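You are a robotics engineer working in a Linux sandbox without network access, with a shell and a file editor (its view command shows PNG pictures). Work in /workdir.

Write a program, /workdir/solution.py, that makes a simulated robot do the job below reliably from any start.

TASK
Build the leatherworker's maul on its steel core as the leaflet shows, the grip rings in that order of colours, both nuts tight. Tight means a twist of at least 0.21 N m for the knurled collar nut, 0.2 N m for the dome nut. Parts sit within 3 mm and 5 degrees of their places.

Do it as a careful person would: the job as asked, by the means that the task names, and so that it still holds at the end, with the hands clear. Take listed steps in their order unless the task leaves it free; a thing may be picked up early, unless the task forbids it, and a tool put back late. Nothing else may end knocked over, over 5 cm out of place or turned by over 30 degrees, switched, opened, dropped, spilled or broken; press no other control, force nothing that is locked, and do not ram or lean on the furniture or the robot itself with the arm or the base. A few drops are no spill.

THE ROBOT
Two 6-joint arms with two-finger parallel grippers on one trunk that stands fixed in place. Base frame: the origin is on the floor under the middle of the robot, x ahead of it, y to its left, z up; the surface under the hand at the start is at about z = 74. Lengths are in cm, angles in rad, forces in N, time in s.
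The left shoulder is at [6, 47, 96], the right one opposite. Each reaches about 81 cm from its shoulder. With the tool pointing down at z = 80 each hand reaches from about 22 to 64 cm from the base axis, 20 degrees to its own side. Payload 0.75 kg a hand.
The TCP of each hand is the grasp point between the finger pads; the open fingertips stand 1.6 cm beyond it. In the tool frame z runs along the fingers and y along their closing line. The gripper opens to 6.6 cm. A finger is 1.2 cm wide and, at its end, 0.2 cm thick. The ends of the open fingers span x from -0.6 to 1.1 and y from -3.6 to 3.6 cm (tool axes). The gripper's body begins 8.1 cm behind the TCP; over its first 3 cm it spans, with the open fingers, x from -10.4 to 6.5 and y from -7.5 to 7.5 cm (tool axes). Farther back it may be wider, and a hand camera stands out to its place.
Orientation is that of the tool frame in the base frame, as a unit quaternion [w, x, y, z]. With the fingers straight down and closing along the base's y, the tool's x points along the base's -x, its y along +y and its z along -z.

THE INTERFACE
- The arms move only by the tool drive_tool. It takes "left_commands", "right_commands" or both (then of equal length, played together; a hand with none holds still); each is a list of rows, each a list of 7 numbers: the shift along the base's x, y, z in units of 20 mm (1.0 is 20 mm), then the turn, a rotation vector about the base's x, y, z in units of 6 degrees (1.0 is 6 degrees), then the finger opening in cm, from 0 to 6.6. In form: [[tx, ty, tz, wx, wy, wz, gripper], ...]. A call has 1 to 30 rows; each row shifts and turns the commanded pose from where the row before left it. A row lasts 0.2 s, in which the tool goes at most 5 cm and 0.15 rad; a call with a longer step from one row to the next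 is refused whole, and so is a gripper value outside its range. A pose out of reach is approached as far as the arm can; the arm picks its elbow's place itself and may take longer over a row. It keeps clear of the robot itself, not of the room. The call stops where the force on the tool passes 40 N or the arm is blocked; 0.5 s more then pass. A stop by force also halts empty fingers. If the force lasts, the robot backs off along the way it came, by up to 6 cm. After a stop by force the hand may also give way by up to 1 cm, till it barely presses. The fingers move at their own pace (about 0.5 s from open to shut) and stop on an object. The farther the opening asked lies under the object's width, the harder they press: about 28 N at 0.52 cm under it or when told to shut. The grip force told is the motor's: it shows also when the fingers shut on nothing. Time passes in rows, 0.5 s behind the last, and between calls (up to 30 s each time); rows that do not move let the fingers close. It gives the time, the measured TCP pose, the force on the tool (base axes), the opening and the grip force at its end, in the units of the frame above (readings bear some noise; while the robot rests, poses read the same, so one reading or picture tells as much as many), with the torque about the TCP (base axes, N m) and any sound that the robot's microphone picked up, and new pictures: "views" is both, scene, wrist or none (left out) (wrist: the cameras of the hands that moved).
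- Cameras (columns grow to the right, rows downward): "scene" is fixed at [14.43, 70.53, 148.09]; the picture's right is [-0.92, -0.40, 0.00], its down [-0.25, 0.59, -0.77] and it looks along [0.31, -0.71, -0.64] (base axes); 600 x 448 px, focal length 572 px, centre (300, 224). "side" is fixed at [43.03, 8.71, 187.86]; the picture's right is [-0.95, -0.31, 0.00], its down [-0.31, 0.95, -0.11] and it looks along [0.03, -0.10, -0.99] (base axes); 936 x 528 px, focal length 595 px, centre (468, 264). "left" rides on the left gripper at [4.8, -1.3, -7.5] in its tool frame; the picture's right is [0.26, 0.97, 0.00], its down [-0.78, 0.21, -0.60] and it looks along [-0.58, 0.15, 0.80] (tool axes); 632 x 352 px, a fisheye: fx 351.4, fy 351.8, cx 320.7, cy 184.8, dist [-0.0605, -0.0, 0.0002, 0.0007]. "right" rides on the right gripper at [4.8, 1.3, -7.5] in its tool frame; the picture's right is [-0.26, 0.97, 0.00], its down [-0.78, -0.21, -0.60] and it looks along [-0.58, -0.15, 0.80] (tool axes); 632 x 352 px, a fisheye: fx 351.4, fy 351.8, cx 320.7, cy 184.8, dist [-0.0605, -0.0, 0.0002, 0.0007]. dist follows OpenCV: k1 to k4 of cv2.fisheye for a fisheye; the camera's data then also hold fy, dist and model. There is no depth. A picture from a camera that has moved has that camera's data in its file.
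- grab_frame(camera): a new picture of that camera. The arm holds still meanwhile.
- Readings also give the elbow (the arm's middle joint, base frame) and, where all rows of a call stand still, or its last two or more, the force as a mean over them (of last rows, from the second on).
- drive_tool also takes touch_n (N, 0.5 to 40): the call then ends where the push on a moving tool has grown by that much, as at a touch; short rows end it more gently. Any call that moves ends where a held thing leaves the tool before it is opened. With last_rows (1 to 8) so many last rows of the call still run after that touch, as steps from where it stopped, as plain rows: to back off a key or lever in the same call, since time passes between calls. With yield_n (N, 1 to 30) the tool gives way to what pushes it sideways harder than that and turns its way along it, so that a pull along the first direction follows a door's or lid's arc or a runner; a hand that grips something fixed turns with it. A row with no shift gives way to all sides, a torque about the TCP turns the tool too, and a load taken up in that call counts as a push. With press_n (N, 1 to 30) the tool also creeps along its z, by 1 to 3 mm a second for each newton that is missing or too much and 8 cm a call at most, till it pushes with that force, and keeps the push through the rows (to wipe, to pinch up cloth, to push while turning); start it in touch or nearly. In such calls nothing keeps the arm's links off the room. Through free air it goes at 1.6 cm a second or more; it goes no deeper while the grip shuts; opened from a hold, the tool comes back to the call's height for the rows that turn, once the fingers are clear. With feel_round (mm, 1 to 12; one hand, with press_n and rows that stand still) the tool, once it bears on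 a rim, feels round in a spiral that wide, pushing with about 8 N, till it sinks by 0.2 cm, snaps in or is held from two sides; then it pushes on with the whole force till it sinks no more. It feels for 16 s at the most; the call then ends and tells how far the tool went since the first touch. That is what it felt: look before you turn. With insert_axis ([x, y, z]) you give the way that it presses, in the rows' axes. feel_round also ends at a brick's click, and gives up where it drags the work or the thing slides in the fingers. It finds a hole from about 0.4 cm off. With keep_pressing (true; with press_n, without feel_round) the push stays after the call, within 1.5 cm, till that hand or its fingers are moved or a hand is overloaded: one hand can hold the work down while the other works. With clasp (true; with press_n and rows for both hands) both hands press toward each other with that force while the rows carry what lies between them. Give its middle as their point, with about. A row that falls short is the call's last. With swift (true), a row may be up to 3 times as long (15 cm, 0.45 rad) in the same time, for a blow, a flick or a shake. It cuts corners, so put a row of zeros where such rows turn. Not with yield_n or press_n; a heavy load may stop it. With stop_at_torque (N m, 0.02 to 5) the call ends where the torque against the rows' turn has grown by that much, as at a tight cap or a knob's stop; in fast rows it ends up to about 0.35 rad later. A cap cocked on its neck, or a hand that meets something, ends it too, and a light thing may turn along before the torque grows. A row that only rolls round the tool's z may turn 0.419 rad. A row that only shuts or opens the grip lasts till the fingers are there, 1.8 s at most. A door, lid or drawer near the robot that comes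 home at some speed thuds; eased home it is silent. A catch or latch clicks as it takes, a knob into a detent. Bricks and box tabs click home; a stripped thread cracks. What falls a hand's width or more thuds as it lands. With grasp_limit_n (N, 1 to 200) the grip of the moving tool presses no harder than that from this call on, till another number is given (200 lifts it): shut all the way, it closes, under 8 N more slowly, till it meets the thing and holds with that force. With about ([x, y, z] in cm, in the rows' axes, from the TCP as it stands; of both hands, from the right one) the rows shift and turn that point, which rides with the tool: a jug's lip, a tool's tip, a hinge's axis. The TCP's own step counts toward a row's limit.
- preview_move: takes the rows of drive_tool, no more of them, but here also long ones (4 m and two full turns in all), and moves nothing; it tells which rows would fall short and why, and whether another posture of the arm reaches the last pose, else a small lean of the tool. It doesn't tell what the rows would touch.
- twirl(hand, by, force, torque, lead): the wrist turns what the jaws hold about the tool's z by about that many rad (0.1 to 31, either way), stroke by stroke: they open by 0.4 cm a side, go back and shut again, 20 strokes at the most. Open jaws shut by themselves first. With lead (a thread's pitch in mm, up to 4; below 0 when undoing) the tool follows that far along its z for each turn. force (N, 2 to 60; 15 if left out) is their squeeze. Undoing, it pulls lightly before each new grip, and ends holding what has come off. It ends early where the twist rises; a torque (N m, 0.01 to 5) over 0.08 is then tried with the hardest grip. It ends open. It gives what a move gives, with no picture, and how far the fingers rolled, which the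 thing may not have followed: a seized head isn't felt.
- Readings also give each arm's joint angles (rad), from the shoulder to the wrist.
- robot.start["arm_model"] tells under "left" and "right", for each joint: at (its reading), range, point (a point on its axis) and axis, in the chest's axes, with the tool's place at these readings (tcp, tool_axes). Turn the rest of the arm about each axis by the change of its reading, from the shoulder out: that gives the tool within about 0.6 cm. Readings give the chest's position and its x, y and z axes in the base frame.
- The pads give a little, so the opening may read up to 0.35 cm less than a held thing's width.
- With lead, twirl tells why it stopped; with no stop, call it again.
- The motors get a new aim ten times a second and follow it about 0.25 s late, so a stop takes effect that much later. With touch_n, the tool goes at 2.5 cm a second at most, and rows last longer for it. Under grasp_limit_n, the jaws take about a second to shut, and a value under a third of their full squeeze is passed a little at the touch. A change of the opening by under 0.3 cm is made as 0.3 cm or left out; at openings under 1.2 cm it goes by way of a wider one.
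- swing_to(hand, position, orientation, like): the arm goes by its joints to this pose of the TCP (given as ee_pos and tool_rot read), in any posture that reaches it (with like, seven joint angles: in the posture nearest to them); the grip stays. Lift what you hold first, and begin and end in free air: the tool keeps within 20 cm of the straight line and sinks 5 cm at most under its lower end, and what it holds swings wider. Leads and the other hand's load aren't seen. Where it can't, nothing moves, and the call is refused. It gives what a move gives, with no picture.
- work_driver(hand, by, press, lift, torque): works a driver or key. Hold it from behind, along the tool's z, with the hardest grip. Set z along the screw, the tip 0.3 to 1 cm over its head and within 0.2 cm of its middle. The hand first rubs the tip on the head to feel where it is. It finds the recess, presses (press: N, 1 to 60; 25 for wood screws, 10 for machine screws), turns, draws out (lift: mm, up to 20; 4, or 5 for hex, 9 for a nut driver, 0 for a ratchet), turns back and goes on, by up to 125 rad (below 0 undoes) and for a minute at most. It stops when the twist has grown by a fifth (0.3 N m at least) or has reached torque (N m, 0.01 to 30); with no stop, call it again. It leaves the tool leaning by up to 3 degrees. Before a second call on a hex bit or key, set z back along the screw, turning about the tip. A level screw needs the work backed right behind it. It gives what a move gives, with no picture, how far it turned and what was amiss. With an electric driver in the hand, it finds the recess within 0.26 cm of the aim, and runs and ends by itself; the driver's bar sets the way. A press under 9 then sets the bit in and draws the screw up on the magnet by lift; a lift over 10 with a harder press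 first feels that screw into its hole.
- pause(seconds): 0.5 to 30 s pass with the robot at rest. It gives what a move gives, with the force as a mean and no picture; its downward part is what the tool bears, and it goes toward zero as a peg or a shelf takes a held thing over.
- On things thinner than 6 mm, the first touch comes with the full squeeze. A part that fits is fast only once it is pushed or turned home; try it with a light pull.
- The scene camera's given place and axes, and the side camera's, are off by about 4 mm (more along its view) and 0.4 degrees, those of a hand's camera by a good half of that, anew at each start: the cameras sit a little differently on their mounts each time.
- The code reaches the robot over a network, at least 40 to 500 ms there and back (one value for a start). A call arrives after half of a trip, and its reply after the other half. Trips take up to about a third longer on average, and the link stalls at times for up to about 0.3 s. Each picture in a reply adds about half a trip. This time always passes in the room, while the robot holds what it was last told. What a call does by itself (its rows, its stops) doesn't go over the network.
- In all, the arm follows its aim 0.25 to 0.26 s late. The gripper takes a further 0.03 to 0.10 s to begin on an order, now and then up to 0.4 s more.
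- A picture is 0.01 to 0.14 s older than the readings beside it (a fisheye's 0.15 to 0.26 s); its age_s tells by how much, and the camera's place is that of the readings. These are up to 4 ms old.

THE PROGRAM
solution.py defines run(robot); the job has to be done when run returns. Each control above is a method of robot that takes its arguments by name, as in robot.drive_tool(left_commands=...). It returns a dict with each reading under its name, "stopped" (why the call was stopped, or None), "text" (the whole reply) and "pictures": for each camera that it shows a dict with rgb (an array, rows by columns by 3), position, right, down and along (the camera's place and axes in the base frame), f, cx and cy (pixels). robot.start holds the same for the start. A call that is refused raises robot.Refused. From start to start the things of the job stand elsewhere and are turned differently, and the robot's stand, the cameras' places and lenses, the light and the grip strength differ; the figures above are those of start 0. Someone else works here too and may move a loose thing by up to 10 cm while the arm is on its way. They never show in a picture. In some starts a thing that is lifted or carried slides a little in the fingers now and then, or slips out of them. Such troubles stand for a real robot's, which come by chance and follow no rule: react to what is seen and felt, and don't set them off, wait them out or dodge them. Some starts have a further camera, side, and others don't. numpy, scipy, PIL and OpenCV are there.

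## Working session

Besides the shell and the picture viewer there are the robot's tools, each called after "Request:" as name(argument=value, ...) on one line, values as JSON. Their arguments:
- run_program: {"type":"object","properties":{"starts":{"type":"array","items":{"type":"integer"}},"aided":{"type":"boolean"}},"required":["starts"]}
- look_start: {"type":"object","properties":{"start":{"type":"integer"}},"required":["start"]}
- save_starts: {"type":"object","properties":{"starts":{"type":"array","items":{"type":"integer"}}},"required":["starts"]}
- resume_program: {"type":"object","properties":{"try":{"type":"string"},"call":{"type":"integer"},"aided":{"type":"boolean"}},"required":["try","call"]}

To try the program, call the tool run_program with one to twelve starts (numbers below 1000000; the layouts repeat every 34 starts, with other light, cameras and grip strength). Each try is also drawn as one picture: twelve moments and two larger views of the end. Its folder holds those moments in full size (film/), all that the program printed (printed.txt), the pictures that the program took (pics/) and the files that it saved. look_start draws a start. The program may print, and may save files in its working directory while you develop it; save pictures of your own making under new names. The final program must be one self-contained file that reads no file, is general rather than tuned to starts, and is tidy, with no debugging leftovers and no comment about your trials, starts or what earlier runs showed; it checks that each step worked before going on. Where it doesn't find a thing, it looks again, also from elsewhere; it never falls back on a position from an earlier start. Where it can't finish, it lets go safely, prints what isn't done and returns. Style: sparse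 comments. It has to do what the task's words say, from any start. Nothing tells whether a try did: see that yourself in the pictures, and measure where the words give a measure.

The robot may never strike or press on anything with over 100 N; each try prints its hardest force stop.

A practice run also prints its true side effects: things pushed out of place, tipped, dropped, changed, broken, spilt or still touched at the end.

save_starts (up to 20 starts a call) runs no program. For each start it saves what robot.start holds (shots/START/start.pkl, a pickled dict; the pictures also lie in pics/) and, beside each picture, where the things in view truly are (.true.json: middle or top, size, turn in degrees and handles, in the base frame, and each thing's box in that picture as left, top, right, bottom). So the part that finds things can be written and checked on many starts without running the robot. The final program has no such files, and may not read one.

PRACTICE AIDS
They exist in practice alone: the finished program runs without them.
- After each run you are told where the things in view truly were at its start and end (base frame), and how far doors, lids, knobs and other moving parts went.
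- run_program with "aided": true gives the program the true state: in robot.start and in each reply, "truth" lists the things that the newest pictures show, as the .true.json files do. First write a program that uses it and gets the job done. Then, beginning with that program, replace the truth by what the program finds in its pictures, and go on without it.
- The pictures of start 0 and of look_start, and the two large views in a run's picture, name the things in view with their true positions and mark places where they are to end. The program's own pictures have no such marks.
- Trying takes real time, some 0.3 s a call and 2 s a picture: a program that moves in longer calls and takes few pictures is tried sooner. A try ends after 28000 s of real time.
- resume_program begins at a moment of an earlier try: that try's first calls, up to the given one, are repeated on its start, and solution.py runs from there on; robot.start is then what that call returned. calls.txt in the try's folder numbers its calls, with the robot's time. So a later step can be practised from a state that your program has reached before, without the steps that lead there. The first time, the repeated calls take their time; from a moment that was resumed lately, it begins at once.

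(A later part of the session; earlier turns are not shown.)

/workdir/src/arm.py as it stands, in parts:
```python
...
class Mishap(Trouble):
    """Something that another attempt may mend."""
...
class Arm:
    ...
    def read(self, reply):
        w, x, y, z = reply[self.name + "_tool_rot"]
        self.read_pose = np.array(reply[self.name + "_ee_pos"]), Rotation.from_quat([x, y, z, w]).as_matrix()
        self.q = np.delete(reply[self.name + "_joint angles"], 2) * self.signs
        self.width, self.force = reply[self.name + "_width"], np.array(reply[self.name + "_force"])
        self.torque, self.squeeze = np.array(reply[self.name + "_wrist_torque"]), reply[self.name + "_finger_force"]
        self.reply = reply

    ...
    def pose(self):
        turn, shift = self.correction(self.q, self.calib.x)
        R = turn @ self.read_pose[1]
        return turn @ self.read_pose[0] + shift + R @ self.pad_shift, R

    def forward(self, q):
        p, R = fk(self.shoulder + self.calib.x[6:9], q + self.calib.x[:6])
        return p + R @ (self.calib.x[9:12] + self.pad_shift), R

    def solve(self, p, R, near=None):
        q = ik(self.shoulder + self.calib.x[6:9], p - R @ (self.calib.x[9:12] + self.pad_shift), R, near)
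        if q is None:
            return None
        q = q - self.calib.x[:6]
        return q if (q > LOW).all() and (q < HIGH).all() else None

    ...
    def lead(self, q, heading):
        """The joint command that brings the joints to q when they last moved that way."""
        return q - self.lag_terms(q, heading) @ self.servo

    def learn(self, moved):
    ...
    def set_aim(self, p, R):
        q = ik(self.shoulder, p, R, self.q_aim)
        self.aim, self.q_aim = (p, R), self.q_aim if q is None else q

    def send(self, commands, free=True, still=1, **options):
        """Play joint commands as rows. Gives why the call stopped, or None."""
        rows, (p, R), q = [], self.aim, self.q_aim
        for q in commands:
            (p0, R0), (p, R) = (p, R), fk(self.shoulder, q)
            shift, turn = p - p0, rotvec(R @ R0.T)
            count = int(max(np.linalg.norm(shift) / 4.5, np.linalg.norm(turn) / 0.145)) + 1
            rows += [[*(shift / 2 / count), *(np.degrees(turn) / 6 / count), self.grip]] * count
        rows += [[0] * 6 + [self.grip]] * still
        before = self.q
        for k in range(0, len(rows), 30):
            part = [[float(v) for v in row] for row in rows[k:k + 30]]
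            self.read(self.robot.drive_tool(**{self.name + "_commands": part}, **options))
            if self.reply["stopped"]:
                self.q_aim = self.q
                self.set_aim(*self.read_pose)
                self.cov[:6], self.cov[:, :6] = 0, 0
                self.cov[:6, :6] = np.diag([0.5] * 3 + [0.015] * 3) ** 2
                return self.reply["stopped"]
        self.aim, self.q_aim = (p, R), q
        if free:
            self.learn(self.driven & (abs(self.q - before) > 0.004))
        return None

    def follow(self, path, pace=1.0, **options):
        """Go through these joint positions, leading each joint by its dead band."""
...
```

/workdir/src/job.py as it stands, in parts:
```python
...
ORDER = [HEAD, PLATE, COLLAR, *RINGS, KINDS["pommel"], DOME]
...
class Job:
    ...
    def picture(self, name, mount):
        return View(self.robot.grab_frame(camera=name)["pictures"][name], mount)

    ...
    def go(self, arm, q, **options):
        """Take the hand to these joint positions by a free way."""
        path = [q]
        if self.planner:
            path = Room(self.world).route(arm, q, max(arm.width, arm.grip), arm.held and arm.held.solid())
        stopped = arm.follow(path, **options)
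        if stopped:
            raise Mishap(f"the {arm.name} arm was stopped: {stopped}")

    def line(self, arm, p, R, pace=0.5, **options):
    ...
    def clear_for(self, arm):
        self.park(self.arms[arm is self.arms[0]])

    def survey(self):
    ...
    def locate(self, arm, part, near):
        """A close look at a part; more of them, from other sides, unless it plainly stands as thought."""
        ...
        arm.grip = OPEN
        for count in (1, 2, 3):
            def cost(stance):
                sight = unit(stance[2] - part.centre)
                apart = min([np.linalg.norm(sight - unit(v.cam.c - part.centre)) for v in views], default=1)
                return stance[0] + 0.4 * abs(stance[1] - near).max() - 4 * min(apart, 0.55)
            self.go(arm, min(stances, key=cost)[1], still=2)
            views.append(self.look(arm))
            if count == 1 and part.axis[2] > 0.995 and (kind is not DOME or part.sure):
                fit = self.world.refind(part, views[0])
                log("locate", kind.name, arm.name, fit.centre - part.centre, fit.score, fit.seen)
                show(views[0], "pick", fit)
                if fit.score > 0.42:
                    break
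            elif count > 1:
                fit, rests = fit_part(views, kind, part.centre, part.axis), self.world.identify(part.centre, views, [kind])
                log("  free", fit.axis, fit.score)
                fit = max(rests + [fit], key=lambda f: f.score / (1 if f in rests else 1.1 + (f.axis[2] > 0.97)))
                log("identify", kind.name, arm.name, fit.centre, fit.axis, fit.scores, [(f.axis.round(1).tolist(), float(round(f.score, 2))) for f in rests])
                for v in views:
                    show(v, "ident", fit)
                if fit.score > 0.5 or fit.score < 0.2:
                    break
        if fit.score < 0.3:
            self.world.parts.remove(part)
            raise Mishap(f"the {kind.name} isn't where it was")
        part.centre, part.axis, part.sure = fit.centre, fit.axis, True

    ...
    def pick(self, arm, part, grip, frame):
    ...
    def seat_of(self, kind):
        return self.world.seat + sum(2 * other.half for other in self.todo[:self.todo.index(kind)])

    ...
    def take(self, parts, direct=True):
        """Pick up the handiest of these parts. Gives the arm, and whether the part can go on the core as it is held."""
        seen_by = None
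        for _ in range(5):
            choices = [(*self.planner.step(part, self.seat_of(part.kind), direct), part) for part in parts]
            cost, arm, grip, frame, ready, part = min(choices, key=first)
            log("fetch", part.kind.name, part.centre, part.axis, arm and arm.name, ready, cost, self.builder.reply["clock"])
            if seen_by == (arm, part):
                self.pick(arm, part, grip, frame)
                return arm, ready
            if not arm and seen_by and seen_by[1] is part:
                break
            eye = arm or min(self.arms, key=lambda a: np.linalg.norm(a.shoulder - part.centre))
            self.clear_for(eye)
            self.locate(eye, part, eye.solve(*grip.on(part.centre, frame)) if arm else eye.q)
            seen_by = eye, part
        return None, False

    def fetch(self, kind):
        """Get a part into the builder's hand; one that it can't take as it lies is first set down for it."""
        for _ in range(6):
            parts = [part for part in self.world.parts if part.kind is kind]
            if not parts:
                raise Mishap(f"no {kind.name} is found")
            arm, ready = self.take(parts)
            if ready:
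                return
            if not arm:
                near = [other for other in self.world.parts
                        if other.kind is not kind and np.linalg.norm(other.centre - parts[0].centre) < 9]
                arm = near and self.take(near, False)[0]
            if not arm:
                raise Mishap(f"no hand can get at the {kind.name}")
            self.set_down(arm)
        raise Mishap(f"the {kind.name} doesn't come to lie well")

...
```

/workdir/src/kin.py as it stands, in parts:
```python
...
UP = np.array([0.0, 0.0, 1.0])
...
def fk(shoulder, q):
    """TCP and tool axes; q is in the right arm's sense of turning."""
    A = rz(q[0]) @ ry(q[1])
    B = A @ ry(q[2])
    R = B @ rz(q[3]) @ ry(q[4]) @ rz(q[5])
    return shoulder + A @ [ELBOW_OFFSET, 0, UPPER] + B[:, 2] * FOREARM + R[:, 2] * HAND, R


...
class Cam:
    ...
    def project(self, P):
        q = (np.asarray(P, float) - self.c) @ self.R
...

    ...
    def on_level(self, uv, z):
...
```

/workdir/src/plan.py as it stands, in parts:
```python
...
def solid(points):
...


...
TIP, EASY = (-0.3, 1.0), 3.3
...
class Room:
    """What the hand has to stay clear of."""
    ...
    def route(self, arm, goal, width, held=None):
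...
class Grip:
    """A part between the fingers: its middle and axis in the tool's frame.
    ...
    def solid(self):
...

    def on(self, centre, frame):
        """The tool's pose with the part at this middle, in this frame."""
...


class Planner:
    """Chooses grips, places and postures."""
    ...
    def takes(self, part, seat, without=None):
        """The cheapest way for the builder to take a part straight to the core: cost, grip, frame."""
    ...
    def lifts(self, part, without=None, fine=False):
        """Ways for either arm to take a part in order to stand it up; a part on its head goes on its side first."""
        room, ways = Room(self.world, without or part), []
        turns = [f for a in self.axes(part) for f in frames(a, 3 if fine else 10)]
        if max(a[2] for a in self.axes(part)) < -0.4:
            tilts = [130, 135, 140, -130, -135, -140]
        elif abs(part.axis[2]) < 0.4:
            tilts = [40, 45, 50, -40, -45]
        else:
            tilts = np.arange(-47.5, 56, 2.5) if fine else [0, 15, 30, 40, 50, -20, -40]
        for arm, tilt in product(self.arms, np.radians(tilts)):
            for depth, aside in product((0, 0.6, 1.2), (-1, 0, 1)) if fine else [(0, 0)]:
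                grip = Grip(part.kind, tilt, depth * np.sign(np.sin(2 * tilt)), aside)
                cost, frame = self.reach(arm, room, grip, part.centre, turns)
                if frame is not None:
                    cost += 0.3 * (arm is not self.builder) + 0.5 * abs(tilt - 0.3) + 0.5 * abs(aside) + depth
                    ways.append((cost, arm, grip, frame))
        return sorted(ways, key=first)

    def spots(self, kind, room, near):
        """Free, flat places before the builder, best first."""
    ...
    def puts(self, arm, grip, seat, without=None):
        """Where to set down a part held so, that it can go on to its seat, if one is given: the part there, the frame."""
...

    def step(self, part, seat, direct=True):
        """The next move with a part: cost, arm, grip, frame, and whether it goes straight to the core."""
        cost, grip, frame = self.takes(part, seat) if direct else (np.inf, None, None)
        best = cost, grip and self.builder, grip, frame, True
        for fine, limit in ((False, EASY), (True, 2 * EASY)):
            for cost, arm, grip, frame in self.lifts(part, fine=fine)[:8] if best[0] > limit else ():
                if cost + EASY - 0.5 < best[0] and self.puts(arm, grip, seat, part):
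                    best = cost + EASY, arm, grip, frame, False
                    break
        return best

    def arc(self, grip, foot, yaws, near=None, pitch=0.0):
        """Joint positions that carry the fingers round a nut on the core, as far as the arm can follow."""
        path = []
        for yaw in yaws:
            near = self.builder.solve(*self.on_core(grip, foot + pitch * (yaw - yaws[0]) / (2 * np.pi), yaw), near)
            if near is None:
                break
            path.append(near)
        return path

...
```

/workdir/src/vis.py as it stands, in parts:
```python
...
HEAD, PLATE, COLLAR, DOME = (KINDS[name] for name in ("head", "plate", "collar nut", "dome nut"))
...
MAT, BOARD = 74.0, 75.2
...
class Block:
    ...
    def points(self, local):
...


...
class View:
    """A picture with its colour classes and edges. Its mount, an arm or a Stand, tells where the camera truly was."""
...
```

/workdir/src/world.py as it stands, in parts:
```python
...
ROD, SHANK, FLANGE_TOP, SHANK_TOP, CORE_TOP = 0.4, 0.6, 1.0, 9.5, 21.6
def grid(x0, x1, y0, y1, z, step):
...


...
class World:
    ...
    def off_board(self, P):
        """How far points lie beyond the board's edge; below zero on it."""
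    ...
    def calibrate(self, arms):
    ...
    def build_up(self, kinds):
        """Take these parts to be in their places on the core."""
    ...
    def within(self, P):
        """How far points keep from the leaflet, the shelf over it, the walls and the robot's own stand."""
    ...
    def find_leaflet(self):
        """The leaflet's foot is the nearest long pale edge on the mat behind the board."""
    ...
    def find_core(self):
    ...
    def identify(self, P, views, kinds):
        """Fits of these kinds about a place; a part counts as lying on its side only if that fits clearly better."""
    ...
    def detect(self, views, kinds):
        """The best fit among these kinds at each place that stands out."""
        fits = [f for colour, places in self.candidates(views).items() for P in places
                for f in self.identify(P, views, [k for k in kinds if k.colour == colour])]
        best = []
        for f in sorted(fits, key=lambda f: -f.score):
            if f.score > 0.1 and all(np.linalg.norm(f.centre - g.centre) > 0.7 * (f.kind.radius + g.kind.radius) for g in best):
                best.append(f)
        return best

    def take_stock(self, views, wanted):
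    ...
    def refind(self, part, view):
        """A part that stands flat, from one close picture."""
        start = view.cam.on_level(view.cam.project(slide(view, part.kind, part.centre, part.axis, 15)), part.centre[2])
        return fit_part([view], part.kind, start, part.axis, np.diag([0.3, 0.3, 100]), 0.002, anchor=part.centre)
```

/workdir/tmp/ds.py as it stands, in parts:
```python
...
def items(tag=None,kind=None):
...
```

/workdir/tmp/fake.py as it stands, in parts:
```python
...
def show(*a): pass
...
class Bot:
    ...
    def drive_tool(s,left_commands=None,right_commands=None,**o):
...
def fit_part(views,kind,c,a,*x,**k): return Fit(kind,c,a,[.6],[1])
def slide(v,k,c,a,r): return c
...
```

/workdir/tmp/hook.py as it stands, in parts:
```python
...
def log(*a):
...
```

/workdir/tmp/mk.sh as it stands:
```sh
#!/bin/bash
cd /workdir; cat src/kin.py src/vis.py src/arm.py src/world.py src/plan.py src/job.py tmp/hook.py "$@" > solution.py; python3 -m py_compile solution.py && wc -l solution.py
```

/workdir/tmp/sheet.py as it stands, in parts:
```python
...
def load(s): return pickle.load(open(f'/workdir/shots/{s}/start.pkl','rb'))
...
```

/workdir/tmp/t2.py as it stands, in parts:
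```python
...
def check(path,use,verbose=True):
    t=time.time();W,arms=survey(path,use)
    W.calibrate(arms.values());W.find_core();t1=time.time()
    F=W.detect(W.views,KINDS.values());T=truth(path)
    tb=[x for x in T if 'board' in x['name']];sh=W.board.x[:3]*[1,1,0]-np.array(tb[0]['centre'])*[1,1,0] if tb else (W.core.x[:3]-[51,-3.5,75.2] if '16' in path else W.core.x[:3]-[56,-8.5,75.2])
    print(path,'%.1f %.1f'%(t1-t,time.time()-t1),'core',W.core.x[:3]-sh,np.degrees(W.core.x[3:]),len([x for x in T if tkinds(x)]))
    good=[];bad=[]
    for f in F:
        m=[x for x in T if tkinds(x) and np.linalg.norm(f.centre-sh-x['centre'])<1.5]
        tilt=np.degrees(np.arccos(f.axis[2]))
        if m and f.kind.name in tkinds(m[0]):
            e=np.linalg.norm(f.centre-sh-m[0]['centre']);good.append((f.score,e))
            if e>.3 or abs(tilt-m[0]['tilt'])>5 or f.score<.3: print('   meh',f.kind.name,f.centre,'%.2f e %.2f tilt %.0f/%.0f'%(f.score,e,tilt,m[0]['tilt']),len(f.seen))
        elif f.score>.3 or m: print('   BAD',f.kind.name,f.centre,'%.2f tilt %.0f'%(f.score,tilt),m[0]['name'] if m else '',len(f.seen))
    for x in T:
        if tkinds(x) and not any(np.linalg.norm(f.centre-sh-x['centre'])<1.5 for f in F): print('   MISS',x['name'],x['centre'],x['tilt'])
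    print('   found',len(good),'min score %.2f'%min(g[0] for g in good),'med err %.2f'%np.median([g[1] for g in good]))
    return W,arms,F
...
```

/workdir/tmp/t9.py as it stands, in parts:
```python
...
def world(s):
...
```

Request:
run_program(starts=[58])

```text
start 58: the program ran to its end; ended at 70 s after 38 calls; force stops 0; side effects: none; picture: runs/018_start58/film.png
truly, at the start (base frame, cm): maul head middle [33.9, 4.6, 76.8], turned -93.0 degrees; head plate middle [55.6, 4.0, 75.6], turned -101.0 degrees; leather grip ring middle [36.8, -30.4, 74.5], turned -173.0 degrees; leather grip ring middle [46.7, 28.8, 75.7], turned 31.0 degrees; leather grip ring middle [52.6, -13.6, 75.7], turned -66.0 degrees; leather grip ring middle [53.3, 31.3, 75.7], turned -62.0 degrees; leather grip ring middle [48.8, 22.0, 75.7], turned 54.0 degrees; leather grip ring middle [56.1, -22.9, 75.7], turned 156.0 degrees; leather grip ring middle [58.9, 31.8, 75.7], turned -15.0 degrees; leather grip ring middle [44.7, -28.4, 75.7], turned 163.0 degrees; leather grip ring middle [38.2, 15.9, 75.3], turned 132.0 degrees; brass pommel middle [42.9, -2.9, 75.6], turned 65.0 degrees; knurled collar nut middle [37.1, -13.0, 74.7], turned 63.0 degrees; dome nut middle [70.5, -32.6, 75.0], turned 26.0 degrees; maul core middle [51.0, -3.5, 86.0], turned -90.0 degrees; maul board middle [53.0, -3.5, 74.9], turned -90.0 degrees
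truly, at the end (base frame, cm): maul head middle [33.9, 4.6, 76.8], turned -93.0 degrees; head plate middle [55.6, 4.0, 75.6], turned -101.0 degrees; leather grip ring middle [36.8, -30.4, 74.5], turned -173.0 degrees; leather grip ring middle [46.7, 28.8, 75.7], turned 31.0 degrees; leather grip ring middle [52.6, -13.6, 75.7], turned -66.0 degrees; leather grip ring middle [53.3, 31.3, 75.7], turned -62.0 degrees; leather grip ring middle [48.8, 22.0, 75.7], turned 54.0 degrees; leather grip ring middle [56.1, -22.9, 75.7], turned 156.0 degrees; leather grip ring middle [58.9, 31.8, 75.7], turned -15.0 degrees; leather grip ring middle [44.7, -28.4, 75.7], turned 163.0 degrees; leather grip ring middle [38.2, 15.9, 75.3], turned 132.0 degrees; brass pommel middle [42.9, -2.9, 75.6], turned 65.0 degrees; knurled collar nut middle [37.1, -13.0, 74.7], turned 63.0 degrees; dome nut middle [70.5, -32.6, 75.0], turned 26.0 degrees; maul core middle [51.0, -3.5, 86.0], turned -90.0 degrees; maul board middle [53.0, -3.5, 74.9], turned -90.0 degrees
```

```bash
cd /workdir; cut -c1-520 runs/018_start58/log.txt
```

```text
[-0.016 -0.01  -0.016  0.054  0.014 -0.049]
a [-0.005 -0.001 -0.002  0.051  0.002 -0.054] lag [-0.005  0.005  0.021  0.005  0.006 -0.01 ]
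swing [-0.006  0.007  0.013 -0.045  0.014  0.043] [ 0.006 -0.151 -1.224] dt 1.3 None 4.0 | clock: 5.9 / left_ee_pos: [37.89, 17.77, 99.62] / left_tool_rot: [-0.005, 0.0, 1.0, 0.004] / left_force: [-1.0, 0.3, 1.1] / left_wrist_torque: [0.01, -0.02, -0.02] / left_width: 6.59 / left_finger_force: 0.0 / left
   rest [ 0.003  0.    -0.002  0.029 -0.007 -0.026]
c [-0.002 -0.001 -0.004  0.01   0.006 -0.006] lag [-0.006  0.005  0.015  0.004  0.011  0.001]
b [-0.004  0.    -0.003 -0.022  0.003  0.021]
swing [ 0.002  0.043 -0.002  0.028 -0.005 -0.021] [ 0.584  0.434 -2.248] dt 1.3 None 4.0 | clock: 13.7 / left_ee_pos: [37.91, 17.79, 99.62] / left_tool_rot: [-0.006, -0.001, 1.0, 0.004] / left_force: [0.6, 0.5, -0.8] / left_wrist_torque: [0.03, -0.03, -0.03] / left_width: 6.59 / left_finger_force: 0.0 / 
   rest [-0.002 -0.002  0.001  0.01   0.007 -0.017]
q [-0.003 -0.002 -0.002  0.006  0.004  0.002] lag [ 0.001  0.035  0.001  0.    -0.001 -0.005]
a [ 0.002  0.001 -0.009 -0.028  0.009  0.026] lag [-0.003  0.004  0.013 -0.011  0.006  0.011]
swing [-0.004  0.005  0.013  0.     0.014 -0.004] [-0.025 -0.082 -1.181] dt 1.3 None 4.0 | clock: 19.4 / left_ee_pos: [37.92, 17.79, 99.62] / left_tool_rot: [-0.006, -0.001, 1.0, 0.004] / left_force: [0.2, -0.2, -0.5] / left_wrist_torque: [0.01, -0.01, 0.01] / left_width: 6.59 / left_finger_force: 0.1 / 
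   rest [ 0.003  0.002 -0.002  0.028 -0.005 -0.024]
c [ 0.003  0.001 -0.005  0.006  0.005 -0.004] lag [-0.001  0.006  0.012 -0.001  0.007  0.004]
b [ 0.004  0.002 -0.008  0.053  0.    -0.048]
swing [ 0.004  0.043 -0.002  0.014 -0.007 -0.009] [ 0.612  0.463 -2.209] dt 1.3 None 4.0 | clock: 27.2 / left_ee_pos: [37.92, 17.8, 99.61] / left_tool_rot: [-0.006, -0.001, 1.0, 0.004] / left_force: [1.5, -0.1, -0.1] / left_wrist_torque: [0.04, -0.02, 0.02] / left_width: 6.59 / left_finger_force: 0.0 / l
   rest [ 0.    -0.002  0.001 -0.012  0.004  0.005]
q [ 0.     0.014 -0.018 -0.007  0.002  0.009] lag [ 0.004  0.049 -0.013 -0.    -0.     0.001]
a [-0.002  0.003 -0.001  0.002 -0.003  0.   ] lag [ 0.002  0.006  0.017 -0.006 -0.     0.009]
swing [-0.004  0.005  0.011  0.002  0.014 -0.004] [-0.007 -0.06  -1.092] dt 1.3 None 4.0 | clock: 33.3 / left_ee_pos: [37.93, 17.79, 99.64] / left_tool_rot: [-0.006, -0.001, 1.0, 0.003] / left_force: [-1.6, 1.6, -0.3] / left_wrist_torque: [-0.05, -0.07, 0.01] / left_width: 6.59 / left_finger_force: 0.0
   rest [ 0.     0.004 -0.002  0.    -0.005  0.   ]
c [ 0.     0.001 -0.005  0.01   0.008 -0.008] lag [-0.004  0.006  0.012  0.003  0.01  -0.   ]
b [-0.003  0.005 -0.012 -0.003  0.003  0.006]
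swing [ 0.004  0.041 -0.002  0.014 -0.003 -0.013] [ 0.593  0.354 -2.202] dt 1.3 None 4.0 | clock: 41.1 / left_ee_pos: [37.92, 17.76, 99.68] / left_tool_rot: [-0.006, -0.001, 1.0, 0.003] / left_force: [-0.8, 0.8, -0.7] / left_wrist_torque: [-0.04, -0.03, -0.03] / left_width: 6.59 / left_finger_force: 0.
   rest [-0.002  0.     0.001 -0.003  0.001  0.   ]
q [ 0.     0.007 -0.009 -0.006 -0.003  0.003] lag [ 0.004  0.042 -0.004  0.001 -0.005 -0.005]
swing [ 0.     0.007 -0.002 -0.005  0.003  0.009] [ 0.113  0.097 -0.188] dt 3.0 None 4.0 | clock: 47.2 / left_ee_pos: [37.92, 17.75, 99.69] / left_tool_rot: [-0.006, -0.001, 1.0, 0.003] / left_force: [-0.7, -0.2, -0.1] / left_wrist_torque: [-0.06, -0.03, 0.01] / left_width: 6.59 / left_finger_force: 0.
   rest [ 0.     0.     0.002  0.     0.    -0.002]
swing [ 0.     0.007  0.002  0.001 -0.005 -0.009] [ 0.055  0.049 -0.365] dt 3.1 None 4.0 | clock: 51.7 / left_ee_pos: [37.92, 17.75, 99.7] / left_tool_rot: [-0.006, -0.001, 1.0, 0.003] / left_force: [0.1, 0.7, 0.2] / left_wrist_torque: [-0.02, -0.04, 0.02] / left_width: 6.59 / left_finger_force: 0.0 / le
   rest [ 0.     0.     0.001 -0.002  0.002  0.   ]
swing [ 0.     0.009  0.003 -0.001 -0.003 -0.009] [ 0.025  0.009 -0.475] dt 1.0 None 4.0 | clock: 54.0 / left_ee_pos: [37.91, 17.75, 99.7] / left_tool_rot: [-0.006, 0.0, 1.0, 0.003] / left_force: [-0.7, 0.2, -0.6] / left_wrist_torque: [-0.02, -0.02, 0.0] / left_width: 6.59 / left_finger_force: 0.1 / left
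   rest [0. 0. 0. 0. 0. 0.]
out of reach [ 54.09 -30.94 108.36]
[ 69.15 -30.81 115.45] [ 0.215  0.731  0.328  0.127  1.265 -0.019] None clock: 57.1
left_ee_pos: [37.91, 17.75, 99.7]
left_tool_rot: [-0.006, 0.0, 1.0, 0.003]
left_force: [-0.7, 0.3, 0.6]
left_wrist_torque: [0.0, 0.01, 0.02]
left_width: 6.59
left_finger_force: 0.0
left_joint angles: [0.74, 0.272, 0.0, 1.419, 0.003, 1.464, 0.74]
left_elbow: [16.2, 37.69, 123.32]
right_ee_pos: [69.15, -30.81, 115.45]
right_tool_rot: [0.388, -0.113, 0.909, 0.102]
right_force: [-6.4, -0.7
[ 61.68 -30.85 110.33] [ 0.25   0.271  1.271  0.129  0.808 -0.04 ] None clock: 58.6
left_ee_pos: [37.91, 17.74, 99.7]
left_tool_rot: [-0.006, 0.0, 1.0, 0.003]
left_force: [0.2, -0.6, 0.5]
left_wrist_torque: [-0.01, -0.02, -0.02]
left_width: 6.59
left_finger_force: 0.1
left_joint angles: [0.74, 0.272, 0.0, 1.419, 0.003, 1.464, 0.74]
left_elbow: [16.2, 37.69, 123.32]
right_ee_pos: [61.68, -30.85, 110.33]
right_tool_rot: [0.377, -0.109, 0.914, 0.1]
right_force: [5.4, 1.8
swing [-0.002  0.04  -0.005  0.001  0.007  0.   ] [ 0.465  0.019 -1.875] dt 1.4 None 4.0 | clock: 60.0 / left_ee_pos: [37.91, 17.74, 99.69] / left_tool_rot: [-0.006, 0.0, 1.0, 0.003] / left_force: [-1.2, -0.2, -0.3] / left_wrist_torque: [-0.03, -0.01, 0.01] / left_width: 6.59 / left_finger_force: 0.2 / l
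   rest [ 0.    -0.002  0.003 -0.002 -0.001  0.   ]
joint limit
[0.284 0.    1.707 0.131 0.595 3.067] None clock: 68.5
left_ee_pos: [37.91, 17.74, 99.69]
left_tool_rot: [-0.006, 0.0, 1.0, 0.003]
left_force: [-0.2, 1.0, -0.5]
left_mean force: [0.1, 0.49, -0.21]
left_wrist_torque: [0.05, -0.03, 0.01]
left_width: 6.59
left_finger_force: 0.1
left_joint angles: [0.74, 0.272, 0.0, 1.419, 0.003, 1.464, 0.74]
left_elbow: [16.2, 37.69, 123.32]
right_ee_pos: [54.1, -31.37, 108.65]
right_tool_rot: [-0.098, 0.903,
[ 54.18 -31.48 110.12] [0.278 0.    1.655 0.143 0.658 3.063] None clock: 69.7
left_ee_pos: [37.91, 17.74, 99.69]
left_tool_rot: [-0.006, 0.0, 1.0, 0.003]
left_force: [0.0, 0.7, -0.7]
left_wrist_torque: [0.01, 0.02, 0.02]
left_width: 6.59
left_finger_force: 0.2
left_joint angles: [0.74, 0.272, 0.0, 1.419, 0.003, 1.464, 0.74]
left_elbow: [16.2, 37.69, 123.32]
right_ee_pos: [54.18, -31.48, 110.12]
right_tool_rot: [-0.103, 0.905, 0.128, 0.393]
right_force: [-0.4, -0
```

```bash
cd /workdir; cat > tmp/exp11.py <<'E'


def run(robot):
    job = Job(robot); arm = job.arms[1]
    def tail(): log({k: v for k, v in arm.reply.items() if not k.startswith(('left', 'right', 'chest', 'pictures', 'text'))}, [l for l in arm.reply['text'].split('\n') if not l.startswith(('left_', 'right_', 'chest'))])
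    arm.follow([np.array([0.3, 0.0, 1.7, 0.1, 0.6, 0.0])]); tail()
    arm.read(robot.drive_tool(right_commands=[[2, 0, 1, 0, 0, 0, 4]] * 14)); tail()
    arm.read(robot.drive_tool(right_commands=[[0.2, 0, 0.1, 0, 0, 0, 4]] * 1)); tail()
    arm.read(robot.drive_tool(right_commands=[[-2, 0, -1, 0, 0, 0, 4]] * 3)); tail()
    arm.read(robot.drive_tool(right_commands=[[0, 0, 0, 0, 0, 0, 4]] * 3)); tail()
    try: robot.swing_to(hand='right', position=[150, 0, 100], orientation=[0, 0, 1, 0])
    except robot.Refused as e: log('refused', e)
E
tmp/mk.sh tmp/exp11.py
```

```text
1792 solution.py
```

Request:
resume_program(try="018_start58", call=1)

```text
start 58: the program ran to its end; ended at 10 s after 6 calls; force stops 0; side effects: none; picture: runs/019_start58/film.png
truly, at the start (base frame, cm): maul head middle [33.9, 4.6, 76.8], turned -93.0 degrees; head plate middle [55.6, 4.0, 75.6], turned -101.0 degrees; leather grip ring middle [36.8, -30.4, 74.5], turned -173.0 degrees; leather grip ring middle [46.7, 28.8, 75.7], turned 31.0 degrees; leather grip ring middle [52.6, -13.6, 75.7], turned -66.0 degrees; leather grip ring middle [53.3, 31.3, 75.7], turned -62.0 degrees; leather grip ring middle [48.8, 22.0, 75.7], turned 54.0 degrees; leather grip ring middle [56.1, -22.9, 75.7], turned 156.0 degrees; leather grip ring middle [58.9, 31.8, 75.7], turned -15.0 degrees; leather grip ring middle [44.7, -28.4, 75.7], turned 163.0 degrees; leather grip ring middle [38.2, 15.9, 75.3], turned 132.0 degrees; brass pommel middle [42.9, -2.9, 75.6], turned 65.0 degrees; knurled collar nut middle [37.1, -13.0, 74.7], turned 63.0 degrees; dome nut middle [70.5, -32.6, 75.0], turned 26.0 degrees; maul core middle [51.0, -3.5, 86.0], turned -90.0 degrees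; maul board middle [53.0, -3.5, 74.9], turned -90.0 degrees
truly, at the end (base frame, cm): maul head middle [33.9, 4.6, 76.8], turned -93.0 degrees; head plate middle [55.6, 4.0, 75.6], turned -101.0 degrees; leather grip ring middle [36.8, -30.4, 74.5], turned -173.0 degrees; leather grip ring middle [46.7, 28.8, 75.7], turned 31.0 degrees; leather grip ring middle [52.6, -13.6, 75.7], turned -66.0 degrees; leather grip ring middle [53.3, 31.3, 75.7], turned -62.0 degrees; leather grip ring middle [48.8, 22.0, 75.7], turned 54.0 degrees; leather grip ring middle [56.1, -22.9, 75.7], turned 156.0 degrees; leather grip ring middle [58.9, 31.8, 75.7], turned -15.0 degrees; leather grip ring middle [44.7, -28.4, 75.7], turned 163.0 degrees; leather grip ring middle [38.2, 15.9, 75.3], turned 132.0 degrees; brass pommel middle [42.9, -2.9, 75.6], turned 65.0 degrees; knurled collar nut middle [37.1, -13.0, 74.7], turned 63.0 degrees; dome nut middle [70.5, -32.6, 75.0], turned 26.0 degrees; maul core middle [51.0, -3.5, 86.0], turned -90.0 degrees; maul board middle [53.0, -3.5, 74.9], turned -90.0 degrees
```

```bash
cd /workdir; cut -c1-900 runs/019_start58/log.txt; grep -n -i 'short\|reach' TASK* 2>/dev/null | head -3
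```

```text
{'stopped': None, 'clock': 4.2} ['clock: 4.2', "right joints allow a turn about the tool's z of: [2.967, -2.967]"]
{'stopped': None, 'clock': 6.0} ['clock: 6.0', 'right hand out of reach, approached as far as the arm can: row 4 (row 4: the arm is stretched; short by 0.8 cm and 0.0 rad)', "right joints allow a turn about the tool's z of: [2.967, -2.967]"]
{'stopped': None, 'clock': 6.9} ['clock: 6.9', 'right hand out of reach, approached as far as the arm can: row 1 (row 1: the arm is stretched; short by 0.4 cm and 0.0 rad)', "right joints allow a turn about the tool's z of: [2.967, -2.967]"]
{'stopped': None, 'clock': 8.7} ['clock: 8.7', "right joints allow a turn about the tool's z of: [2.967, -2.967]"]
{'stopped': None, 'clock': 10.0} ['clock: 10.0', "right joints allow a turn about the tool's z of: [2.967, -2.967]"]
refused it found no way there; nothing moved
```

```bash
cd /workdir; python3 - <<'E'
import re
def sub(f,a,b):
    s=open(f).read(); assert s.count(a)==1,(f,a,s.count(a)); open(f,'w').write(s.replace(a,b))
A='src/arm.py';J='src/job.py';P='src/plan.py';W='src/world.py'
sub(A,'''            if self.reply["stopped"]:
                self.q_aim = self.q
                self.set_aim(*self.read_pose)
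                self.cov[:6], self.cov[:, :6] = 0, 0
                self.cov[:6, :6] = np.diag([0.5] * 3 + [0.015] * 3) ** 2
                return self.reply["stopped"]
        self.aim, self.q_aim = (p, R), q
        if free:
            self.learn(self.driven & (abs(self.q - before) > 0.004))
        return None
''','''            if self.reply["stopped"] or "out of reach" in self.reply["text"]:
                log("  cut", self.reply["stopped"] or self.reply["text"][self.reply["text"].find("out of reach"):][:140], self.q, q)
                self.restart(self.q if self.reply["stopped"] else self.lead(self.q, self.heading), 1)
                return self.reply["stopped"]
        self.aim, self.q_aim = (p, R), q
        if abs(self.q - q).max() > 0.15:
            log("  astray", self.q, q)
            self.q_aim = self.q
            self.set_aim(p, R)
        elif free:
            self.learn(self.driven & (abs(self.q - before) > 0.004))
        return None

    def restart(self, q, doubt):
        """The commanded pose has been set anew, to these joint positions."""
        self.aim, self.q_aim = fk(self.shoulder, q), q
        self.cov[:6], self.cov[:, :6] = 0, 0
        self.cov[:6, :6] = np.diag([0.5 * doubt] * 3 + [0.015 * doubt] * 3) ** 2

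    def swing(self, q):
        self.heading = np.where(abs(q - self.q) > 0.005, np.sign(q - self.q), self.heading)
        command = self.lead(q, self.heading)
        p, R = fk(self.shoulder, command)
        try:
            self.read(self.robot.swing_to(hand=self.name, position=p.tolist(),
                                          orientation=np.roll(Rotation.from_matrix(R).as_quat(), 1).tolist(),
                                          like=np.insert(command * self.signs, 2, 0).tolist()))
        except self.robot.Refused:
            log("  refused", self.q, q)
            return self.follow([q])
        log("  swing", self.q, q, self.reply["stopped"])
        self.restart(*((self.q, 1) if self.reply["stopped"] else (command, 0.1)))
        return self.reply["stopped"]

    def travel(self, path, **options):
        """Follow a way through free air. Rows may flip the wrist at its dead point, so the arm swings across that."""
        ahead = []
        for a, b in zip([self.q] + path, path):
            way = np.linspace(a, b, 60)
            dead = way[abs(way[:, 4]) < 0.15]
            if len(dead):
                stopped = self.follow(ahead + [dead[0]], still=0) or self.swing(dead[-1])
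                if stopped:
                    return stopped
                ahead = []
            ahead.append(b)
        return self.follow(ahead, **options)
''')
sub(J,'''        path = [q]
        if self.planner:
            path = Room(self.world).route(arm, q, max(arm.width, arm.grip), arm.held and arm.held.solid())
        stopped = arm.follow(path, **options)
        if stopped:
            raise Mishap(f"the {arm.name} arm was stopped: {stopped}")
''','''        for _ in range(0 if q is None else 3):
            path = [q]
            if self.planner:
                path = Room(self.world).route(arm, q, max(arm.width, arm.grip), arm.held and arm.held.solid())
            stopped = arm.travel(path, **options)
            if stopped:
                raise Mishap(f"the {arm.name} arm was stopped: {stopped}")
            if np.linalg.norm(arm.forward(q)[0] - arm.pose()[0]) < 1.5 and abs(arm.q - q).max() < 0.6:
                return
            log("  again", arm.q, q)
        raise Mishap(f"the {arm.name} arm doesn't get where it is sent")
''')
s=open(J).read()
a=s.index('            if count == 1 and part.axis[2] > 0.995');b=s.index('            self.world.parts.remove(part)\n            raise Mishap(f"the {kind.name} isn\'t where')
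s=s[:a]+'''            fit = part
            if count > 1:
                fit, rests = fit_part(views, kind, part.centre, part.axis), self.world.identify(part.centre, views, [kind])
                log("  free", fit.axis, fit.score)
                fit = max(rests + [fit], key=lambda f: f.score / (1 if f in rests else 1.1))
                log("identify", kind.name, arm.name, fit.centre, fit.axis, fit.scores, [(f.axis.round(1).tolist(), float(round(f.score, 2))) for f in rests])
                for v in views:
                    show(v, "ident", fit)
            if abs(fit.axis[2]) > 0.985 and (count > 1 or kind is not DOME or part.sure):
                fits = [self.world.refind(fit, view) for view in views]
                fit = max(fits, key=lambda f: f.score + 0.1 * (f is fits[0]))
                log("locate", kind.name, arm.name, fit.centre - part.centre, fit.score, fit.seen)
                show(views[fits.index(fit)], "pick", fit)
            if fit is not part and (fit.score > 0.42 or count > 1 and fit.score < 0.15):
                break
        if fit.score < 0.27:
'''+s[b:]
a=s.index('        seen_by = None');b=s.index('    def fetch(')
s=s[:a]+'''        choices = [(*self.planner.step(part, self.seat_of(part.kind), direct), part) for part in parts]
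        cost, arm, grip, frame, ready, part = min(choices, key=first)
        for _ in range(3):
            log("fetch", part.kind.name, part.centre, part.axis, arm and arm.name, ready, cost, self.builder.reply["clock"])
            eye = arm or min(self.arms, key=lambda a: np.linalg.norm(a.shoulder - part.centre))
            self.clear_for(eye)
            self.locate(eye, part, eye.solve(*grip.on(part.centre, frame)) if arm else eye.q)
            cost, arm, grip, frame, ready = self.planner.step(part, self.seat_of(part.kind), direct, eye)
            if arm is eye:
                self.pick(arm, part, grip, frame)
                return arm, ready
            if not arm:
                break
        return None, False

'''+s[b:]
open(J,'w').write(s)
s=open(P).read()
a=s.index('    def step(');b=s.index('    def arc(')
s=s[:a]+'''    def step(self, part, seat, direct=True, keen=None):
        """The next move with a part: cost, arm, grip, frame, and whether it goes straight to the core.

        The keen arm, which has just looked at the part, is preferred.
        """
        bias = {arm: float(keen not in (None, arm)) for arm in self.arms}
        cost, grip, frame = self.takes(part, seat) if direct else (np.inf, None, None)
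        best = cost + bias[self.builder], grip and self.builder, grip, frame, True
        for fine, limit in ((False, EASY), (True, 2 * EASY)):
            ways = self.lifts(part, fine=fine) if best[0] > limit else []
            for cost, arm, grip, frame in sorted(ways, key=lambda way: way[0] + bias[way[1]])[:8]:
                if cost + bias[arm] + EASY - 0.5 < best[0] and self.puts(arm, grip, seat, part):
                    best = cost + bias[arm] + EASY, arm, grip, frame, False
                    break
        return best

'''+s[b:]
open(P,'w').write(s)
sub(P,'''            for depth, aside in product((0, 0.6, 1.2), (-1, 0, 1)) if fine else [(0, 0)]:
                grip = Grip(part.kind, tilt, depth * np.sign(np.sin(2 * tilt)), aside)
''','''            deepest = np.clip(0.45 / np.tan(1.22 - abs(tilt)), 0, 1.2)
            for depth, aside in product((0, deepest), (-1, 0, 1)) if fine else [(0, 0)]:
                grip = Grip(part.kind, tilt, depth * np.sign(tilt), aside)
''')
sub(P,'''        return sorted(ways, key=first)

    def spots''','''        return ways

    def spots''')
sub(W,'''        """A part that stands flat, from one close picture."""
        start = view.cam.on_level(view.cam.project(slide(view, part.kind, part.centre, part.axis, 15)), part.centre[2])
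        return fit_part([view], part.kind, start, part.axis, np.diag([0.3, 0.3, 100]), 0.002, anchor=part.centre)
''','''        """A part that stands flat, from one close picture."""
        kind, axis, cam = part.kind, UP * np.sign(part.axis[2]), view.cam
        level = kind.half + (BOARD if self.off_board(part.centre) < 0.7 else MAT)
        start = cam.on_level(cam.project(slide(view, kind, np.r_[part.centre[:2], level], axis, 21)), level)
        fit = fit_part([view], kind, start, axis, np.diag([0.3, 0.3, 6]), 0.002)
        fit.centre = cam.on_level(cam.project(fit.centre), level)
        return fit
''')
sub(W,'''        best = []
        for f in sorted(fits, key=lambda f: -f.score):
            if f.score > 0.1 and all(np.linalg.norm(f.centre - g.centre) > 0.7 * (f.kind.radius + g.kind.radius) for g in best):
                best.append(f)
        return best
''','''        if HEAD in kinds and not any(f.kind is HEAD and f.score > 0.4 for f in fits):
            everywhere = grid(25, self.leaflet, -58, 48, BOARD, 6.0).reshape(-1, 3)
            fits += [f for P in everywhere for f in self.identify(P, views, [HEAD])]
        best = []
        for f in sorted(fits, key=lambda f: -f.score):
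            apart = all(np.linalg.norm(f.centre - g.centre) > 0.7 * (f.kind.radius + g.kind.radius) for g in best)
            if f.score > 0.1 and apart and self.within(f.centre) > 0.8:
                best.append(f)
        return best
''')
E
sed -i 's/W.calibrate(arms.values());W.find_core();t1/W.calibrate(arms.values());W.find_core();W.find_leaflet();t1/' tmp/t2.py
(python3 tmp/t9.py 7 9 26 > tmp/o1.txt 2>&1 &) ; python3 tmp/t2.py 'runs/017_start[456]*' scene,side,left,right; cat tmp/o1.txt
```

```text
runs/017_start41/survey.pkl 2.5 50.5 core [ 51.03 -13.49  75.2 ] [ 0.01  0.25 -0.  ] 14
   found 14 min score 0.46 med err 0.07
runs/017_start43/survey.pkl 2.4 10.9 core [ 56.07 -13.53  75.2 ] [-0.19 -0.05 -0.  ] 14
   found 14 min score 0.48 med err 0.09
runs/017_start5/survey.pkl 2.4 9.7 core [51.03 -3.49 75.2 ] [-0.16  0.25 -0.  ] 14
   found 14 min score 0.50 med err 0.08
runs/017_start50/survey.pkl 2.3 9.8 core [56.  -8.5 75.2] [-0.17  0.08  0.  ] 14
   BAD red ring [42.09 17.92 75.75] 0.72 tilt 0  6
   BAD dome nut [ 42.28 -22.1   76.25] 0.67 tilt 0  6
   BAD brown ring [43.18 26.61 75.75] 0.66 tilt 0  6
   BAD red ring [ 45.95 -32.48  75.75] 0.63 tilt 0  6
   BAD beige ring [53.88 33.2  75.75] 0.63 tilt 0  6
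   BAD pommel [ 52.46 -23.51  75.65] 0.62 tilt 0  6
   BAD black ring [32.56 28.05 74.56] 0.61 tilt 0  6
   BAD brown ring [ 64.93 -25.73  75.75] 0.61 tilt 0  6
   BAD beige ring [42.39 32.61 75.76] 0.61 tilt 0  6
   BAD beige ring [39.07 -9.99 75.75] 0.59 tilt 0  6
   BAD black ring [ 58.85 -27.82  75.75] 0.58 tilt 0  6
   BAD plate [38.24 11.4  75.29] 0.57 tilt 27  6
   BAD head [61.77  6.61 78.5 ] 0.56 tilt 0  6
   BAD collar nut [37.35  4.49 75.61] 0.53 tilt 89  6
   MISS maul head [61.8, 6.2, 78.5] 0
   MISS head plate [38.2, 11.0, 75.3] 25
   MISS leather grip ring [58.9, -28.2, 75.7] 0
   MISS leather grip ring [43.2, 26.2, 75.7] 0
   MISS leather grip ring [39.1, -10.4, 75.7] 0
   MISS leather grip ring [42.1, 17.5, 75.7] 0
   MISS leather grip ring [42.4, 32.2, 75.7] 0
   MISS leather grip ring [46.0, -32.9, 75.7] 0
   MISS leather grip ring [53.9, 32.8, 75.7] 0
   MISS leather grip ring [65.0, -26.1, 75.7] 0
   MISS leather grip ring [32.6, 27.6, 74.5] 0
   MISS brass pommel [52.5, -23.9, 75.6] 0
   MISS knurled collar nut [37.4, 4.1, 75.6] 90
   MISS dome nut [42.3, -22.5, 76.2] 0
Traceback (most recent call last):
  File "/workdir/tmp/t9.py", line 32, in <module>
    g,y=pl.sweep(part.kind,seat+1,seat);tag+='[%.0f:%.0f,%.0f]'%(np.degrees(g.tilt),*np.degrees(y[[0,-1]]))
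    ^^^
ValueError: too many values to unpack (expected 2)Traceback (most recent call last):
  File "/workdir/tmp/t2.py", line 26, in <module>
    W,_,F=check(p,sys.argv[2].split(','))
          ~~~~~^^^^^^^^^^^^^^^^^^^^^^^^^^
  File "/workdir/tmp/t2.py", line 21, in check
    print('   found',len(good),'min score %.2f'%min(g[0] for g in good),'med err %.2f'%np.median([g[1] for g in good]))
                                                ~~~^^^^^^^^^^^^^^^^^^^^
ValueError: min() iterable argument is empty
```

```bash
cd /workdir; sed -i "s/if '16' in path else/if int(path.split('start')[1].split('\/')[0])%34==16 else/" tmp/t2.py; sed -i 's/g,y=pl.sweep/g,y,_=pl.sweep/' tmp/t9.py; (python3 tmp/t9.py 7 9 26 > tmp/o1.txt 2>&1 &)
cat > tmp/rebuild.py <<'E'

def rebuild(robot, run, done):
    d = pickle.load(open(f'/workdir/runs/{run}/survey.pkl', 'rb'))
    pads = [l for l in open(f'/workdir/runs/{run}/log.txt') if l.startswith('core')][0]
    pads = [np.array(eval(x)) for x in re.findall(r'array\((\[.*?\])\)', pads)]
    now = robot.start
    class F: start = d['start']
    job = Job(F); job.robot = robot
    arms = {a.name: a for a in job.arms}; W = job.world
    for n, q, pic in d['shots']:
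        if q is not None: arms[n].q = q
        W.views.append(View(pic, arms.get(n) or job.stands[n]))
    for a, s in zip(job.arms, pads): a.pad_shift = s; a.robot = robot
    W.calibrate(job.arms); W.find_core(); W.find_leaflet()
    W.views = []
    for a in job.arms:
        a.read(now); a.aim = a.read_pose; a.q_aim = a.q.copy(); a.grip = float(np.clip(a.width, 0, 6.6))
    job.planner = Planner(W, job.arms); job.builder = job.planner.builder
    W.build_up(ORDER[:done]); job.todo = ORDER[done:]
    log('core', W.core.points(CORE_TOP * UP))
    return job

def true_now(job, *names):
    T = job.robot.grab_frame(camera='right').get('truth'); T = T.get('things', T) if isinstance(T, dict) else T
    return [(t['centre'], t.get('tilt'), t.get('yaw')) for n in names for t in T if n in t['name']]
E
grep -n '^1[0-9] foot\|^sweep' runs/017_start65/log.txt | cut -c1-100; grep -B1 -A1 'felt' runs/017_start65/log.txt | grep 'felt' | sed -n '11,16p' | cut -c1-110
```

```text
488:sweep 75.0 [ 67.5 -67.5]
542:10 foot 8.84 True w 3.08 24.1 [-0.05 -0.03 -0.04] 914.2
547:11 foot 8.77 True w 3.12 24.6 [-0.01 -0.01  0.02] 927.2
552:12 foot 8.69 False w 3.12 23.5 [-0.13  0.07  0.05] 943.6
557:13 foot 8.62 False w 3.08 24.7 [-0.09  0.07 -0.08] 959.7
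562:14 foot 8.54 True w 3.08 24.3 [-0.04 -0.08 -0.12] 973.4
567:15 foot 8.46 True w 3.12 23.4 [ 0.02 -0.07 -0.02] 987.2
569:16 foot 8.4 True w 3.12 24.3 [-0.05 -0.02 -0.06] 1000.2
571:17 foot 8.4 False w 3.08 24.5 [-0.24  0.13 -0.08] 1015.7
573:18 foot 8.4 True w 3.78 23.4 [0.05 0.08 0.2 ] 1033.9
574:19 foot 8.4 True w 3.71 24.1 [-0.01  0.07  0.02] 1045.1
     None 135.4 [-1.2 -6.   0.6] [ 0.04 -0.05  0.19] felt 0.04 twist 0.0 3.08 []
     None 135.21 [-0.5 -6.5 -0.1] [ 0.06 -0.03  0.14] felt -0.01 twist 0.0 3.12 []
     None 135.15 [-0.6 -7.1  0.8] [ 0.   -0.06  0.13] felt -0.02 twist 0.0 3.12 []
     None 135.87 [ 0.1 -5.8  0.7] [ 0.08 -0.1   0.19] felt 0.05 twist 0.0 3.08 []
     None 134.7 [ 0.8 -5.2  0.4] [ 0.14 -0.09  0.18] felt 0.03 twist 0.0 3.08 []
     None 134.71 [ 0.2 -5.9 -0.7] [ 0.04 -0.06  0.29] felt 0.14 twist 0.2 3.12 []
```

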